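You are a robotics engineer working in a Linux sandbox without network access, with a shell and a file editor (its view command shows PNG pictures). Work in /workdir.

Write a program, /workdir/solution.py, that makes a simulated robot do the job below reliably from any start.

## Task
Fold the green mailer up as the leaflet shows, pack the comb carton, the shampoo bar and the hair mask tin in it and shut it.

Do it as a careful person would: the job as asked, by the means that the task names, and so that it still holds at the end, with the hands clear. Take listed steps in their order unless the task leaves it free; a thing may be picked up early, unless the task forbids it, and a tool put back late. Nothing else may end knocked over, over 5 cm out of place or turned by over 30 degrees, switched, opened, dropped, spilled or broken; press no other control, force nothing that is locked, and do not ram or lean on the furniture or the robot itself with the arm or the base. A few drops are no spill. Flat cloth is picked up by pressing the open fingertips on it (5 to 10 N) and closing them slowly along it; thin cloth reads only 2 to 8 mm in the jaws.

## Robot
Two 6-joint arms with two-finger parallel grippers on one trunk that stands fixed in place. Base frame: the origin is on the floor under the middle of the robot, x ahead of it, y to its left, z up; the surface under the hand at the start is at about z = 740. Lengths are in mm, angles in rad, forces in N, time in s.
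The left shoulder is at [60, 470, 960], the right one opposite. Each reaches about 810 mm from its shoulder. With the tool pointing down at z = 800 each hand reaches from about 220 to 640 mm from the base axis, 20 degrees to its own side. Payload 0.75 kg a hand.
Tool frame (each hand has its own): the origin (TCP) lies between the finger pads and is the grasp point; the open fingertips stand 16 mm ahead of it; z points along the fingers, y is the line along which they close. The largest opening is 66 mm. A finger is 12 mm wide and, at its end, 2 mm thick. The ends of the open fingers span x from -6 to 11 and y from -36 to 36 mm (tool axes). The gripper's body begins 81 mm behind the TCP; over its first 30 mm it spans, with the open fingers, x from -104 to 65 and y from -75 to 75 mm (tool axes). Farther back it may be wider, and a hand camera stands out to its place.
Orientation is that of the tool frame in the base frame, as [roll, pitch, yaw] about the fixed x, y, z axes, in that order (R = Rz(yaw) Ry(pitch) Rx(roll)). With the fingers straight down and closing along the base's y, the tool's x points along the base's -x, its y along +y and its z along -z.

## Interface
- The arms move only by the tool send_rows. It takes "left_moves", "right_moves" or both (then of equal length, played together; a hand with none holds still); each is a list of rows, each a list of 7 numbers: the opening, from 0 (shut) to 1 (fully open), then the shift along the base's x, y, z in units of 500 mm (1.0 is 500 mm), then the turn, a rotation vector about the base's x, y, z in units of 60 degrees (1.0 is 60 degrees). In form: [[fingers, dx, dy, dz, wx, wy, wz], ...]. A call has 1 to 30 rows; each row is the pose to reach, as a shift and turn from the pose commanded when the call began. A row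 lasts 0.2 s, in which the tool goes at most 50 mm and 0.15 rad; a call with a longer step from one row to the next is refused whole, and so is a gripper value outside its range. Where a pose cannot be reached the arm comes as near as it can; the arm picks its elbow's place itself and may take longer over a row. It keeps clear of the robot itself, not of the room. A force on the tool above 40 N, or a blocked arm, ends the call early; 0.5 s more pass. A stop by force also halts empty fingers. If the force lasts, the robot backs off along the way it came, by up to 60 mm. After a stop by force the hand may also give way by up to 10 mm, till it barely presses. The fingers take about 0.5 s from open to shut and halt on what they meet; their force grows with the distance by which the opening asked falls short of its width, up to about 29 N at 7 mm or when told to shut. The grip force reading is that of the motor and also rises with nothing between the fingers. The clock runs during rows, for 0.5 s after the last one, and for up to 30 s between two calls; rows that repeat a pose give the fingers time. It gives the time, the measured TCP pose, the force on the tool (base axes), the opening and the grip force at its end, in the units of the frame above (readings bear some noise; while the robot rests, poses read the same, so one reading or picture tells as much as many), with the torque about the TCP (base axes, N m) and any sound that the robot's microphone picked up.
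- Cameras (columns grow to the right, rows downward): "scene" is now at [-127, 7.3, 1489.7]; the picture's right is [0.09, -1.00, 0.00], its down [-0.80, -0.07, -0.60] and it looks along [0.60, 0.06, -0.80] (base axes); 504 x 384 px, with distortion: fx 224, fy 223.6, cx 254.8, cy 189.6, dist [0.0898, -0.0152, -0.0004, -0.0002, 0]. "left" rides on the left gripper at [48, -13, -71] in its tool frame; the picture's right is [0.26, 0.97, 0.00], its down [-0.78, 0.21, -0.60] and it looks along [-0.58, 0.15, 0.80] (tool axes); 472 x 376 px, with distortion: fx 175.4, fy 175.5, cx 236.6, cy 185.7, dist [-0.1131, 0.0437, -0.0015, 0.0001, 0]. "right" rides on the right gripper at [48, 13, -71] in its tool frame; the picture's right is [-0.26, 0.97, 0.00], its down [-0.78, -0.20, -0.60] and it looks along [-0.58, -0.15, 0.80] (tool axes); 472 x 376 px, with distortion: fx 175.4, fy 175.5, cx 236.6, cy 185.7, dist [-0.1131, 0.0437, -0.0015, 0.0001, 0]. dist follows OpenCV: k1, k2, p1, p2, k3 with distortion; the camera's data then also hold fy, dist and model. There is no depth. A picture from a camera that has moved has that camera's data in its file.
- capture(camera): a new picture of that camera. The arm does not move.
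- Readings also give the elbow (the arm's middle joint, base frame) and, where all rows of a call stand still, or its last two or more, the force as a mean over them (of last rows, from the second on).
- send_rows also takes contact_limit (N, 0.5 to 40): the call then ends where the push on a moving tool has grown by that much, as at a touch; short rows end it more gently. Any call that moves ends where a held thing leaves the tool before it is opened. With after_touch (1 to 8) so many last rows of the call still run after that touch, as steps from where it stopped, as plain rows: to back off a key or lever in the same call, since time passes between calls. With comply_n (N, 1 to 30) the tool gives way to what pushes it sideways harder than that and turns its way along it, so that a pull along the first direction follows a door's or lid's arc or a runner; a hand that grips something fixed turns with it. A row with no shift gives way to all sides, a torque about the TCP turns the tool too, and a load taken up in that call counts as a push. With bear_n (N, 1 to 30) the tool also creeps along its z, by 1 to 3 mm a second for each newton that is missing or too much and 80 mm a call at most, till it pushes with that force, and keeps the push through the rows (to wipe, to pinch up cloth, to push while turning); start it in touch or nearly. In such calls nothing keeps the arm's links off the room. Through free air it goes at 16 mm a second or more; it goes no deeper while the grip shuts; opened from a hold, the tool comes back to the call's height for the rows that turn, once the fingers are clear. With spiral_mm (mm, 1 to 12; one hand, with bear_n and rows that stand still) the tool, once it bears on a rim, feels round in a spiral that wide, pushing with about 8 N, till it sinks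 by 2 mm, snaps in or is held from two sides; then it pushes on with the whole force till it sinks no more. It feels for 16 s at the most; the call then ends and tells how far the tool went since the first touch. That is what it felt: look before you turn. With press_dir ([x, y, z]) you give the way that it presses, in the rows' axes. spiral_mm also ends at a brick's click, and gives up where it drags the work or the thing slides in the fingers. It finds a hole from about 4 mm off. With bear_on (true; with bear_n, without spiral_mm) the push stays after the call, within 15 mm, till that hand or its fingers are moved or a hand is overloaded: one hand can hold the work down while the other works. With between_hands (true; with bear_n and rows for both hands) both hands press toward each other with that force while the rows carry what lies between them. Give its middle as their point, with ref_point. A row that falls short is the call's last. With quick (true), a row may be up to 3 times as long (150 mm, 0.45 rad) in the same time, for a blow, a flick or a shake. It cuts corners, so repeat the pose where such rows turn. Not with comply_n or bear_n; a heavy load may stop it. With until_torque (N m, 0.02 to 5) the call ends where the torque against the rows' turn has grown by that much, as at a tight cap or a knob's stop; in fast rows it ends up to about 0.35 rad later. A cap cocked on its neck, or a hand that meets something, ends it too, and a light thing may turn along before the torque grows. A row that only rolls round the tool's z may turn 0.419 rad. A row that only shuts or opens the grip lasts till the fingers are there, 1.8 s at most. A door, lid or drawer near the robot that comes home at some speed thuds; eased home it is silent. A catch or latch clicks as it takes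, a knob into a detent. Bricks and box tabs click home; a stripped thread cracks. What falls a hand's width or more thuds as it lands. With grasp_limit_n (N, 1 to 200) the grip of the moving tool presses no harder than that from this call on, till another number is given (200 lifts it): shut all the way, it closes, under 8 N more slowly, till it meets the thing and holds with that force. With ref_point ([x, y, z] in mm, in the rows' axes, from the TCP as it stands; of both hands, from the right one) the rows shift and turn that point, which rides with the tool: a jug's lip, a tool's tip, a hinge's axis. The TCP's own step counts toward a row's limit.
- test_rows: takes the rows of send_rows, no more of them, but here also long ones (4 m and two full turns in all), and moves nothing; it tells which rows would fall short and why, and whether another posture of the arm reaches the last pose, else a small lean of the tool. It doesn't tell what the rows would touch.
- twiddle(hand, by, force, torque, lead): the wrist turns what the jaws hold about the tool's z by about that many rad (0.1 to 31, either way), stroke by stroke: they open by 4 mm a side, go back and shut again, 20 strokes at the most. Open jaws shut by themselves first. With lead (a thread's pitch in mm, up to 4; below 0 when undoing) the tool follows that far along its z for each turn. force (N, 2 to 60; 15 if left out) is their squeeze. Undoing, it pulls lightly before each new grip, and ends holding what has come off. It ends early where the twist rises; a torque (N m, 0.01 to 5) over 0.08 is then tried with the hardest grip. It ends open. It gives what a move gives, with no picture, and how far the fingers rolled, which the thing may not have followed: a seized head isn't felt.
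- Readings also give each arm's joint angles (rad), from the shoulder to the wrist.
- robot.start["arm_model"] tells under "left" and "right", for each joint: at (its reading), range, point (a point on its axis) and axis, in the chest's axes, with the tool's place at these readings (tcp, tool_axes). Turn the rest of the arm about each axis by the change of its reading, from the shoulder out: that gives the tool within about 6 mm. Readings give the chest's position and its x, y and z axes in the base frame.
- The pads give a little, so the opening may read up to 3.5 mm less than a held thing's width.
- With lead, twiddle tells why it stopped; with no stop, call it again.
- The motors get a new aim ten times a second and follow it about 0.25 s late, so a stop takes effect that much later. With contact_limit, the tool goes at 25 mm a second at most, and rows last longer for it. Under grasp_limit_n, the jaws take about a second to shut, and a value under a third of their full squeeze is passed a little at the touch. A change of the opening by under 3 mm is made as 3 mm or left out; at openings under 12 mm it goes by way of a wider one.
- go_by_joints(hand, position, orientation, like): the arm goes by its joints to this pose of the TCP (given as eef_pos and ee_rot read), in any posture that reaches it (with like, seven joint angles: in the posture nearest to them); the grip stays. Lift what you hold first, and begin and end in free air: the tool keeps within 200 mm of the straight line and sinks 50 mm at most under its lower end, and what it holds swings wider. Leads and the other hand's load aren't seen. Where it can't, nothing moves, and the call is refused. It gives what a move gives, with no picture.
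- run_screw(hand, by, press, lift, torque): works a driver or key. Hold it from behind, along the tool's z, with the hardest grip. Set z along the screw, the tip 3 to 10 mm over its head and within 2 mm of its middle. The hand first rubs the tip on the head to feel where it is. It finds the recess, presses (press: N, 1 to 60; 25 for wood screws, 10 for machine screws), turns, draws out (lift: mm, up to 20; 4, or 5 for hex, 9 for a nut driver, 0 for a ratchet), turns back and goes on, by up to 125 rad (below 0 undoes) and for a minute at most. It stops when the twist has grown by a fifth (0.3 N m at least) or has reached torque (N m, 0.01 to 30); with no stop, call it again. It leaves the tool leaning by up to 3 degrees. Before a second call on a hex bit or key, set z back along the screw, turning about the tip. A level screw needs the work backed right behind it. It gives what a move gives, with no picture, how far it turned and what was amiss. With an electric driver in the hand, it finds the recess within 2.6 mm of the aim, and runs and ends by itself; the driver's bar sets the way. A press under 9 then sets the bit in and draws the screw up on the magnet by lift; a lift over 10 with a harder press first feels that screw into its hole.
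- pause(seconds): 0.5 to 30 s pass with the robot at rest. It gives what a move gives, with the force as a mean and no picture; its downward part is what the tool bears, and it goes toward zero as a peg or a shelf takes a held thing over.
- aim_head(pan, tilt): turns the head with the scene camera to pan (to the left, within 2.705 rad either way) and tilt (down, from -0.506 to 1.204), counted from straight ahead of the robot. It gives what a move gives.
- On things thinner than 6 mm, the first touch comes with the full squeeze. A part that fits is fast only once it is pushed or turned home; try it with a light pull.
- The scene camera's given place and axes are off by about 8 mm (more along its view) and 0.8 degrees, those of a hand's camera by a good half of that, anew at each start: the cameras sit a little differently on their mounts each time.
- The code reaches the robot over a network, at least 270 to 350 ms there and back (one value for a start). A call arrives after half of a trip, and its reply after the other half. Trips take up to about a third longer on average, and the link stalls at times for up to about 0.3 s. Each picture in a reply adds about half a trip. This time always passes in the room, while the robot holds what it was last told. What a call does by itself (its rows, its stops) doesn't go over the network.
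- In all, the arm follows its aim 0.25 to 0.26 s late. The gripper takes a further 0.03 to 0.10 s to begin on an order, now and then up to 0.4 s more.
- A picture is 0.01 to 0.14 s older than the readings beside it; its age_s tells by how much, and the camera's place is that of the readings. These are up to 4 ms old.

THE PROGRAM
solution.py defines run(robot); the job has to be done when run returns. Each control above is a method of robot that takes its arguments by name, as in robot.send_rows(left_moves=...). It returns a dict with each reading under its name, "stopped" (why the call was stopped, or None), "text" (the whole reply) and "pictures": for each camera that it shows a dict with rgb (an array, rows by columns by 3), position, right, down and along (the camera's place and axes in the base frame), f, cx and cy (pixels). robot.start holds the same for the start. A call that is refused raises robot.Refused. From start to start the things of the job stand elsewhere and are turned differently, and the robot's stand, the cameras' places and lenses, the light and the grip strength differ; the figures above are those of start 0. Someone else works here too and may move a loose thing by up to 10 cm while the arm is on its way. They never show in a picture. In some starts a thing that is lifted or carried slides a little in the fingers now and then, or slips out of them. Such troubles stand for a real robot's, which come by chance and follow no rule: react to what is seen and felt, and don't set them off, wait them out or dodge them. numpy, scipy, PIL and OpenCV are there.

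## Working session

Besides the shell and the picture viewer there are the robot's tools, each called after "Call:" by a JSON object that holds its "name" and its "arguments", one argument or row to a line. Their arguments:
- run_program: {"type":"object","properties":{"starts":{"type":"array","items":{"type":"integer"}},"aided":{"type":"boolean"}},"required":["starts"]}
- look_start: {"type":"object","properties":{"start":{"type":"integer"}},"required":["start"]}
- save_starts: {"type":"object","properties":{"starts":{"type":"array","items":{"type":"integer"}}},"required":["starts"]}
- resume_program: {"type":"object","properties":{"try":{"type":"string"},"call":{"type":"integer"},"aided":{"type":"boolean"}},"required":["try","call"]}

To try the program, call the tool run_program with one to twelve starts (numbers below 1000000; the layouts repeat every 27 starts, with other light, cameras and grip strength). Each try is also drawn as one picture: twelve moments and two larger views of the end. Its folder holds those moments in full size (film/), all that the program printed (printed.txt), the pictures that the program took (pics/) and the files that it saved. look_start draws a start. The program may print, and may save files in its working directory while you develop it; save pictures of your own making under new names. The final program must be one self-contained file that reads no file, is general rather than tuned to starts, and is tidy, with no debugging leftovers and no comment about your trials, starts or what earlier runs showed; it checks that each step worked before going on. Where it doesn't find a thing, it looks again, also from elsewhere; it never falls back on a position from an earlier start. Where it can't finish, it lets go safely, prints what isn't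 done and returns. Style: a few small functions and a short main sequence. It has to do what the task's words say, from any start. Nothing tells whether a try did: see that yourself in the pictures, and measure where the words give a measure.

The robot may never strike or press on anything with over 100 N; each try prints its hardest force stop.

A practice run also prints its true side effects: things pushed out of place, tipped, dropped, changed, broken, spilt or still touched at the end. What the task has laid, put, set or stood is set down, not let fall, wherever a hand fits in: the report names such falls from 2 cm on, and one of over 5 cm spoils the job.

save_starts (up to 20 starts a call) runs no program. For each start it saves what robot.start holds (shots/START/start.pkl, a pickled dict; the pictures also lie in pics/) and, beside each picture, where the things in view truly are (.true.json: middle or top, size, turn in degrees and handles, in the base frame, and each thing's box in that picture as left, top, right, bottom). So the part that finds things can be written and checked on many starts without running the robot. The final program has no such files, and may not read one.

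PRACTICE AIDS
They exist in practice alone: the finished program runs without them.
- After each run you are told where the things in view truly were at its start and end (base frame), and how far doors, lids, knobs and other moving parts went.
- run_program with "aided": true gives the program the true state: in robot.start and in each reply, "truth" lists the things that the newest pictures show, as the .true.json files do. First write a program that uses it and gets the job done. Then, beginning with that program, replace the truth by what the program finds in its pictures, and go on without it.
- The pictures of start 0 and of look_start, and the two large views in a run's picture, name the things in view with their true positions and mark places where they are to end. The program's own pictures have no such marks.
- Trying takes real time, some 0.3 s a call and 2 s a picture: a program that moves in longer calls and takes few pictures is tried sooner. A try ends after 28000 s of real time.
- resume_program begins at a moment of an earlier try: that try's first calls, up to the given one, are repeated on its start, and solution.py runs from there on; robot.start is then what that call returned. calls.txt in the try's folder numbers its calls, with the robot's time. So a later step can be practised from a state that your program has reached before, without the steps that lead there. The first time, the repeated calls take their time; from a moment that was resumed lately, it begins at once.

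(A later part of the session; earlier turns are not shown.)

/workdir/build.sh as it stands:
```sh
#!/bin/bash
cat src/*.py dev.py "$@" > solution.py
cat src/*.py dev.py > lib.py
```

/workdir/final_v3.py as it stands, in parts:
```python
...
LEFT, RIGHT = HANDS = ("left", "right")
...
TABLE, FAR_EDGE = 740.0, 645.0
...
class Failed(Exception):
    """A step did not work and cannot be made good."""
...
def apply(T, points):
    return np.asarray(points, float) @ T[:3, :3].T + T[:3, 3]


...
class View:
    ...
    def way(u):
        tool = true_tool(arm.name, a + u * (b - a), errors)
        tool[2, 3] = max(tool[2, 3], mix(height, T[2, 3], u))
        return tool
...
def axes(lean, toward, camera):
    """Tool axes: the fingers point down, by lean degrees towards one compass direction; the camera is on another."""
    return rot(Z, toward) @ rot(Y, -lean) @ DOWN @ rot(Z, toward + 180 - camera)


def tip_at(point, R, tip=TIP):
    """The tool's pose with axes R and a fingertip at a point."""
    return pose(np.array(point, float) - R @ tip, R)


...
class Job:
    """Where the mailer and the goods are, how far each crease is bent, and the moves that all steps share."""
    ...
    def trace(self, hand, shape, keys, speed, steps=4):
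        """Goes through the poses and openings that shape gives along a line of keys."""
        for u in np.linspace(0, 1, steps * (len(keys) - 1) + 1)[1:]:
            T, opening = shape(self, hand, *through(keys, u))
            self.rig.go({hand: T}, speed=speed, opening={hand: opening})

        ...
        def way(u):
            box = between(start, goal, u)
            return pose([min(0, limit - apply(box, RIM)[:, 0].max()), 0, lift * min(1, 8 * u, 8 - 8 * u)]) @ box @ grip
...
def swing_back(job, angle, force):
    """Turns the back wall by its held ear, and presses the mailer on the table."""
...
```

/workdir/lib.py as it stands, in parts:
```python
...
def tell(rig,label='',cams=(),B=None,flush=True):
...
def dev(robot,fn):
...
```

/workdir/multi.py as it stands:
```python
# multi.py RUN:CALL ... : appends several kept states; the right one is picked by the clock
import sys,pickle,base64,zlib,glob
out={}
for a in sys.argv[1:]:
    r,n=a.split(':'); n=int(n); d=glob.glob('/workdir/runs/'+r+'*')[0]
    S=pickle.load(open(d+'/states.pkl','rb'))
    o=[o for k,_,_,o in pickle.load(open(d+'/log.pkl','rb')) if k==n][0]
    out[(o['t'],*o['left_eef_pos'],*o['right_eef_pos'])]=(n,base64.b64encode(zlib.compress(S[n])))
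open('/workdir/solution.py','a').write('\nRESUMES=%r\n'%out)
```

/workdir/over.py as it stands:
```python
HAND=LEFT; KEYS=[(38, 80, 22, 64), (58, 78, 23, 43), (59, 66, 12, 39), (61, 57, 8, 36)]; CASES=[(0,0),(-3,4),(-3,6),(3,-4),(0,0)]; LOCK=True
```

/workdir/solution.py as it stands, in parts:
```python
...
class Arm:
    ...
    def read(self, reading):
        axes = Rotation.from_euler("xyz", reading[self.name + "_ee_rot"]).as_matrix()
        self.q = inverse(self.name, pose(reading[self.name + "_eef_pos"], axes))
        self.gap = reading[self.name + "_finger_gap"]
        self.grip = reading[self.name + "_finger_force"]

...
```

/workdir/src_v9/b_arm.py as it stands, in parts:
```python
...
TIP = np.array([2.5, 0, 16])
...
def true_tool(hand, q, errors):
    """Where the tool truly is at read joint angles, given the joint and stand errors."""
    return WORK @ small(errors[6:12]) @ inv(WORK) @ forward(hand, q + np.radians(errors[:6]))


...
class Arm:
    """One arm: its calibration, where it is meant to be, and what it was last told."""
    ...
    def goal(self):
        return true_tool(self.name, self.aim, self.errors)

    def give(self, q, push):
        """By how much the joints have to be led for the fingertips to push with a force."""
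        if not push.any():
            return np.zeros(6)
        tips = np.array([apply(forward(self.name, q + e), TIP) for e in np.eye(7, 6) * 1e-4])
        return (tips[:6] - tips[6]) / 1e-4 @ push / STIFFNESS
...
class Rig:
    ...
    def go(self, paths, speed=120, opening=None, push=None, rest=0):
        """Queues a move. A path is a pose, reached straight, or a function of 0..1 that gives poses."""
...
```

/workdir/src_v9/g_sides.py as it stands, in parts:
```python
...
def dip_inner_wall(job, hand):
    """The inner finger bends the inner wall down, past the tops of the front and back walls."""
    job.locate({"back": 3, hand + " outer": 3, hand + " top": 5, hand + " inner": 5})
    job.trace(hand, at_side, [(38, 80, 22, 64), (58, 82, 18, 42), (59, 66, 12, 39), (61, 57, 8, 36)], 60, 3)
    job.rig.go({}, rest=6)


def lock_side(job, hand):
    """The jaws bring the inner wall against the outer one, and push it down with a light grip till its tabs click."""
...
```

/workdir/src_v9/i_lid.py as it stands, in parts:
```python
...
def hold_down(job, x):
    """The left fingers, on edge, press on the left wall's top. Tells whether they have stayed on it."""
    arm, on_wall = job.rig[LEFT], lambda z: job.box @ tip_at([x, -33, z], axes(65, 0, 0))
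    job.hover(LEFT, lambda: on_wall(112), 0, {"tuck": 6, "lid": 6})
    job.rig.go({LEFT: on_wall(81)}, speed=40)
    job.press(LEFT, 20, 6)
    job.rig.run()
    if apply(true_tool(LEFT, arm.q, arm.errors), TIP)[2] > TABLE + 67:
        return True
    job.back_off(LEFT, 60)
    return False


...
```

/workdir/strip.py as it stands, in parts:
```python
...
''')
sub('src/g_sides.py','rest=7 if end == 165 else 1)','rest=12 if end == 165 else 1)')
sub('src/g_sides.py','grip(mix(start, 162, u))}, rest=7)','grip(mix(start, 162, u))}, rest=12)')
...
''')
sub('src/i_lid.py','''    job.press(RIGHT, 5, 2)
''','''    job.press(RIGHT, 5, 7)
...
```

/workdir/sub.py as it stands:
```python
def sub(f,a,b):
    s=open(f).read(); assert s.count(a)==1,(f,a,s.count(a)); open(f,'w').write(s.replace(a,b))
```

```bash
cd /workdir && python3 - <<'E'
from sub import sub
sub('src/g_sides.py','''    job.locate({"back": 3, hand + " outer": 3, hand + " top": 5, hand + " inner": 5})
    job.trace(hand, at_side, [(38, 80, 22, 64), (58, 82, 18, 42), (59, 66, 12, 39), (61, 57, 8, 36)], 60, 3)
    job.rig.go({}, rest=6)
''','''    way = [(38, 80, 22, 64), (58, 78, 23, 43), (59, 66, 12, 39), (61, 57, 8, 36)]
    for _ in range(3):
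        job.locate({"back": 3, hand + " outer": 3, hand + " top": 5, hand + " inner": 5})
        job.trace(hand, at_side, way, 60, 3)
        job.rig.go({}, rest=6)
        job.rig.run()
        if job.rig[hand].height < 70:
            return
        job.trace(hand, at_side, [way[-1], (50, 74, 22, 60), way[0]], 60, 3)
    raise Failed(f"the {hand} inner wall does not go down")
''')
sub('src/b_arm.py','''        return true_tool(self.name, self.aim, self.errors)
''','''        return true_tool(self.name, self.aim, self.errors)

    @property
    def height(self):
        """How far above the table the fingertips have got to."""
        return apply(true_tool(self.name, self.q, self.errors), TIP)[2] - TABLE
''')
sub('src/i_lid.py','''    arm, on_wall = job.rig[LEFT], lambda z: job.box @ tip_at([x, -33, z], axes(65, 0, 0))
''','''    on_wall = lambda z: job.box @ tip_at([x, -33, z], axes(65, 0, 0))
''')
sub('src/i_lid.py','''    if apply(true_tool(LEFT, arm.q, arm.errors), TIP)[2] > TABLE + 67:
''','''    if job.rig[LEFT].height > 67:
''')
E
grep -n "^TABLE\|TABLE =\|TABLE," src/*.py | head -3; cat src/*.py | diff - final_v3.py
cat > e71.py <<'E'
ERRS=[(-6,13),(-3,4),(0,0)]; HAND=RIGHT; ERR=[(0,0)]
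_at=at_side
def at_side(job,hand,x,z,lean,opening):
    dx,dz=ERR[0]
    return _at(job,hand,x+dx,z+(dz if z>70 else min(dz,4)),lean,opening)
def main(rig,j):
    hand=HAND; loc=Job.locate; errs=list(ERRS); h=Arm.height.fget
    def locate(self,*a):
        loc(self,*a); ERR[0]=errs.pop(0) if errs else (0,0)
    Job.locate=locate
    def height(s):
        tell(rig,'dipped %s h%.0f'%(ERR[0],h(s)),(hand,),j.box); return h(s)
    Arm.height=property(height)
    dip_inner_wall(j,hand)
    Job.locate=loc; ERR[0]=(0,0)
    if hand==LEFT: swing_back(j,90,12)
    lock_side(j,hand)
def run(robot): dev(robot,main)
E
./build.sh e71.py && python3 multi.py 131_start340:205
```

```text
src/a_geom.py:15:TABLE, FAR_EDGE = 740.0, 645.0
220,224d219
<     @property
<     def height(self):
<         """How far above the table the fingertips have got to."""
<         return apply(true_tool(self.name, self.q, self.errors), TIP)[2] - TABLE
< 
1175,1184c1170,1172
<     way = [(38, 80, 22, 64), (58, 78, 23, 43), (59, 66, 12, 39), (61, 57, 8, 36)]
<     for _ in range(3):
<         job.locate({"back": 3, hand + " outer": 3, hand + " top": 5, hand + " inner": 5})
<         job.trace(hand, at_side, way, 60, 3)
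<         job.rig.go({}, rest=6)
<         job.rig.run()
<         if job.rig[hand].height < 70:
<             return
<         job.trace(hand, at_side, [way[-1], (50, 74, 22, 60), way[0]], 60, 3)
<     raise Failed(f"the {hand} inner wall does not go down")
---
>     job.locate({"back": 3, hand + " outer": 3, hand + " top": 5, hand + " inner": 5})
>     job.trace(hand, at_side, [(38, 80, 22, 64), (58, 82, 18, 42), (59, 66, 12, 39), (61, 57, 8, 36)], 60, 3)
>     job.rig.go({}, rest=6)
1631c1619
<     on_wall = lambda z: job.box @ tip_at([x, -33, z], axes(65, 0, 0))
---
>     arm, on_wall = job.rig[LEFT], lambda z: job.box @ tip_at([x, -33, z], axes(65, 0, 0))
1636c1624
<     if job.rig[LEFT].height > 67:
---
>     if apply(true_tool(LEFT, arm.q, arm.errors), TIP)[2] > TABLE + 67:
```

Call:
{"name": "resume_program", "arguments": {
  "try": "runs/131_start340",
  "call": 205,
  "aided": true
}}

```text
start 340: the program ran to its end; ended at 629 s after 20 calls; force stops 0; side effects: order box left side is still touched; order box left inner is still touched; picture: runs/136_start340/film.png
truly, at the start (base frame, mm): green mailer middle [312.0, -93.0, 741.0], turned -67.0 degrees; comb carton middle [424.0, 240.0, 748.0], turned -109.0 degrees; green mailer inside top [315.0, -92.0, 743.0], turned -67.0 degrees; shampoo bar middle [603.0, 223.0, 750.0], turned -158.0 degrees; hair mask tin middle [333.0, 206.0, 749.0], turned 160.0 degrees; green mailer front wall middle [225.0, -131.0, 741.0], turned to 0.0 degrees (shut 90.0, open 0.0); green mailer left outer wall middle [261.0, 25.0, 741.0], turned to -0.0 degrees (shut 90.0, open 0.0); green mailer left front ear middle [180.0, -23.0, 741.0], turned to -0.0 degrees (shut 90.0, open 0.0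); green mailer back wall middle [399.0, -56.0, 741.0], turned to -0.0 degrees (shut 90.0, open 0.0); green mailer left wall top middle [245.0, 61.0, 741.0], turned to 0.0 degrees (shut 90.0, open 0.0); green mailer left back ear middle [351.0, 50.0, 741.0], turned to 0.0 degrees (shut 90.0, open 0.0); green mailer right outer wall middle [363.0, -212.0, 741.0], turned to -0.0 degrees (shut 90.0, open 0.0); green mailer right front ear middle [272.0, -237.0, 741.0], turned to -0.0 degrees (shut 90.0, open 0.0); green mailer left inner wall middle [230.0, 96.0, 741.0], turned to 0.0 degrees (shut 90.0, open 0.0); green mailer right back ear middle [443.0, -164.0, 741.0], turned to 0.0 degrees (shut 90.0, open 0.0); green mailer right wall top middle [378.0, -248.0, 741.0], turned to 0.0 degrees (shut 90.0, open 0.0)
truly, at the end (base frame, mm): green mailer middle [396.0, 24.0, 742.0], turned -78.0 degrees; comb carton middle [441.0, -644.0, 748.0], turned 99.0 degrees; green mailer inside top [400.0, 24.0, 744.0], turned -78.0 degrees; shampoo bar middle [318.0, -775.0, 750.0], turned 60.0 degrees; hair mask tin middle [322.0, -647.0, 749.0], turned 103.0 degrees; green mailer left outer wall middle [376.0, 114.0, 779.0], turned to 89.9 degrees (shut 90.0, open 0.0); green mailer left inner wall middle [377.0, 108.0, 780.0], turned to 98.3 degrees (shut 90.0, open 0.0); green mailer left wall top middle [377.0, 111.0, 815.0], turned to 82.1 degrees (shut 90.0, open 0.0); green mailer right wall top middle [415.0, -65.0, 813.0], turned to 80.4 degrees (shut 90.0, open 0.0); green mailer right lid wing middle [480.0, -70.0, 870.0], turned to 0.1 degrees (shut 90.0, open 0.0); green mailer right inner wall middle [414.0, -61.0, 779.0], turned to 99.0 degrees (shut 90.0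, open 0.0); green mailer right outer wall middle [416.0, -68.0, 777.0], turned to 89.7 degrees (shut 90.0, open 0.0); green mailer right front ear middle [384.0, -72.0, 775.0], turned to 89.5 degrees (shut 90.0, open 0.0); green mailer front wall middle [339.0, 11.0, 778.0], turned to 90.6 degrees (shut 90.0, open 0.0); green mailer lid middle [456.0, 36.0, 871.0], turned to -0.7 degrees (shut 90.0, open 0.0); green mailer back wall middle [454.0, 36.0, 778.0], turned to 89.1 degrees (shut 90.0, open 0.0)
truly, parts that move: green mailer front wall turns from 90 (shut) to 0 (open) degrees: 0 at the start, 0 to 91 on the way, 90.6 at the end; green mailer left outer wall turns from 90 (shut) to 0 (open) degrees: -0 at the start, -0 to 90.3 on the way, 89.9 at the end; green mailer left front ear turns from 90 (shut) to 0 (open) degrees: -0 at the start, -0 to -0 on the way, -0 at the end; green mailer back wall turns from 90 (shut) to 0 (open) degrees: -0 at the start, -0 to 89.2 on the way, 89.1 at the end; green mailer left wall top turns from 90 (shut) to 0 (open) degrees: 0 at the start, 0 to 82.5 on the way, 82.1 at the end; green mailer left back ear turns from 90 (shut) to 0 (open) degrees: 0 at the start, 0 to 89.9 on the way, 89.6 at the end; green mailer right outer wall turns from 90 (shut) to 0 (open) degrees: -0 at the start, -0 to 90.4 on the way, 89.7 at the end; green mailer right front ear turns from 90 (shut) to 0 (open) degrees: -0 at the start, -0 to 90.1 on the way, 89.5 at the end
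```

```bash
cd /workdir && cat $(ls -d runs/* | sort -t/ -k2 -n | tail -1)/out.txt | sed 's/ box.*RO/ RO/; s/Ltab[^|]*| l [^|]*//' | cut -c1-200; cp final_v3.py solution.py
```

```text
>> dip_inner_wall right
KEPT at call 205
   [209] moved [-7.2  0.8  1.3] fit0.89 err[-1.   1.6 -0.1] B 88(?) RO 90(90) RT 66(69) RI 17(14)
[209 592s] locate RO90 RT68 RI14 | r [ 73 -24  68] e[1 1 1] F[-10 -12   3] g64
[211 598s] dipped (-6, 13) h61 RO90 RT97 RI11 | r [ 74 -11  61] e[1 2 3] F[ -8 -13   3] g37
>> lock_side right
KEPT at call 211
   [225] moved [ 0.1  0.8 -0.2] fit0.43 err[-1.1  1.4 -0.3] B 89(89) RO 90(90) RT 85(80) RI 95(99) ALT -0.18 RO48 RT40 RI70
[225 625s] lock_side RO89 RT80 RI99 | r [ 86  -9 106] e[0 0 0] F[10 14 -4] g0
```

```bash
cd /workdir && echo 'ERRS=[(-5,19),(-3,4),(0,0)]
def at_side(job,hand,x,z,lean,opening):
    dx,dz=ERR[0]
    return _at(job,hand,x+dx,z+(dz if z>75 and opening<50 else min(dz,4)),lean,opening)' > over.py && ./build.sh e71.py over.py && python3 multi.py 131_start340:205
```

```text
(no output)
```

Call:
{"name": "resume_program", "arguments": {
  "try": "runs/131_start340",
  "call": 205,
  "aided": true
}}

```text
start 340: the program ran to its end; ended at 636 s after 22 calls; force stops 0; side effects: order box left side is still touched; order box left inner is still touched; picture: runs/137_start340/film.png
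truly, at the start (base frame, mm): green mailer middle [312.0, -93.0, 741.0], turned -67.0 degrees; comb carton middle [424.0, 240.0, 748.0], turned -109.0 degrees; green mailer inside top [315.0, -92.0, 743.0], turned -67.0 degrees; shampoo bar middle [603.0, 223.0, 750.0], turned -158.0 degrees; hair mask tin middle [333.0, 206.0, 749.0], turned 160.0 degrees; green mailer front wall middle [225.0, -131.0, 741.0], turned to 0.0 degrees (shut 90.0, open 0.0); green mailer left outer wall middle [261.0, 25.0, 741.0], turned to -0.0 degrees (shut 90.0, open 0.0); green mailer left front ear middle [180.0, -23.0, 741.0], turned to -0.0 degrees (shut 90.0, open 0.0); green mailer back wall middle [399.0, -56.0, 741.0], turned to -0.0 degrees (shut 90.0, open 0.0); green mailer left wall top middle [245.0, 61.0, 741.0], turned to 0.0 degrees (shut 90.0, open 0.0); green mailer left back ear middle [351.0, 50.0, 741.0], turned to 0.0 degrees (shut 90.0, open 0.0); green mailer right outer wall middle [363.0, -212.0, 741.0], turned to -0.0 degrees (shut 90.0, open 0.0); green mailer right front ear middle [272.0, -237.0, 741.0], turned to -0.0 degrees (shut 90.0, open 0.0); green mailer left inner wall middle [230.0, 96.0, 741.0], turned to 0.0 degrees (shut 90.0, open 0.0); green mailer right back ear middle [443.0, -164.0, 741.0], turned to 0.0 degrees (shut 90.0, open 0.0); green mailer right wall top middle [378.0, -248.0, 741.0], turned to 0.0 degrees (shut 90.0, open 0.0)
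truly, at the end (base frame, mm): green mailer middle [396.0, 24.0, 742.0], turned -78.0 degrees; comb carton middle [441.0, -644.0, 748.0], turned 99.0 degrees; green mailer inside top [400.0, 25.0, 744.0], turned -78.0 degrees; shampoo bar middle [318.0, -775.0, 750.0], turned 60.0 degrees; hair mask tin middle [322.0, -647.0, 749.0], turned 103.0 degrees; green mailer left outer wall middle [376.0, 115.0, 779.0], turned to 89.8 degrees (shut 90.0, open 0.0); green mailer left inner wall middle [377.0, 109.0, 780.0], turned to 98.3 degrees (shut 90.0, open 0.0); green mailer left wall top middle [376.0, 111.0, 815.0], turned to 82.0 degrees (shut 90.0, open 0.0); green mailer right wall top middle [415.0, -65.0, 813.0], turned to 80.8 degrees (shut 90.0, open 0.0); green mailer right lid wing middle [480.0, -70.0, 870.0], turned to 0.1 degrees (shut 90.0, open 0.0); green mailer right inner wall middle [415.0, -61.0, 779.0], turned to 98.6 degrees (shut 90.0, open 0.0); green mailer right outer wall middle [416.0, -68.0, 777.0], turned to 89.7 degrees (shut 90.0, open 0.0); green mailer right front ear middle [384.0, -71.0, 775.0], turned to 89.5 degrees (shut 90.0, open 0.0); green mailer front wall middle [339.0, 11.0, 777.0], turned to 90.5 degrees (shut 90.0, open 0.0); green mailer lid middle [456.0, 36.0, 871.0], turned to -0.5 degrees (shut 90.0, open 0.0); green mailer back wall middle [454.0, 37.0, 778.0], turned to 89.0 degrees (shut 90.0, open 0.0)
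truly, parts that move: green mailer front wall turns from 90 (shut) to 0 (open) degrees: 0 at the start, 0 to 91 on the way, 90.5 at the end; green mailer left outer wall turns from 90 (shut) to 0 (open) degrees: -0 at the start, -0 to 90.3 on the way, 89.8 at the end; green mailer left front ear turns from 90 (shut) to 0 (open) degrees: -0 at the start, -0 to -0 on the way, -0 at the end; green mailer back wall turns from 90 (shut) to 0 (open) degrees: -0 at the start, -0 to 89.2 on the way, 89 at the end; green mailer left wall top turns from 90 (shut) to 0 (open) degrees: 0 at the start, 0 to 82.5 on the way, 82 at the end; green mailer left back ear turns from 90 (shut) to 0 (open) degrees: 0 at the start, 0 to 89.9 on the way, 89.5 at the end; green mailer right outer wall turns from 90 (shut) to 0 (open) degrees: -0 at the start, -0 to 90.4 on the way, 89.7 at the end; green mailer right front ear turns from 90 (shut) to 0 (open) degrees: -0 at the start, -0 to 90.2 on the way, 89.5 at the end
```

```bash
cd /workdir && cat $(ls -d runs/* | sort -t/ -k2 -n | tail -1)/out.txt | sed 's/ box.*RO/ RO/; s/Ltab[^|]*| l [^|]*//' | cut -c1-200; cp final_v3.py solution.py
```

```text
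>> dip_inner_wall right
KEPT at call 205
   [209] moved [-7.2  0.8  1.3] fit0.89 err[-1.   1.6 -0.1] B 88(?) RO 90(90) RT 66(69) RI 17(14)
[209 592s] locate RO90 RT68 RI14 | r [ 73 -24  68] e[1 1 1] F[-10 -12   3] g64
[211 598s] dipped (-5, 19) h76 RO90 RT73 RI10 | r [72 -9 76] e[-1  3 17] F[-13 -18  18] g36
   [214] moved [-2.1  3.2  0.5] fit0.85 err[-0.5  2.2 -0.5] B 88(?) RO 90(90) RT 66(73) RI 18(10)
[214 601s] locate RO90 RT73 RI10 | r [ 69 -25  68] e[ 7  1 -3] F[-10 -17   2] g63
[216 607s] dipped (-3, 4) h60 RO90 RT98 RI10 | r [ 76 -12  60] e[0 1 2] F[ -6 -10   4] g36
>> lock_side right
KEPT at call 216
   [227] moved [ 1.8 -0.2 -0.5] fit0.50 err[-1.5  3.7 -0.1] B 91(?) RO 90(90) RT 85(81) RI 95(99) ALT -0.18 RO48 RT40 RI70
[227 635s] lock_side RO89 RT80 RI98 | r [ 84  -7 106] e[0 0 0] F[11 15 -3] g0
```

```bash
cd /workdir && cp -r src src_v10 && cat src/*.py > final_v4.py && cp final_v4.py solution.py && python3 -c "
import ast,sys
s=open('solution.py').read(); ast.parse(s); print(len(s.splitlines()), max(map(len,s.splitlines())))
import solution" && (python3 -m pyflakes solution.py 2>&1 | head -3); grep -nE "truth|open\(|pickle|DEBUG|print\(" solution.py
```

```text
1722 120
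python3.13: No module named pyflakes
1716:        print("The mailer is folded, packed and shut.")
1718:        print(f"Stopped: {trouble}. Not done: {', '.join(name for name, _ in steps)}.")
```

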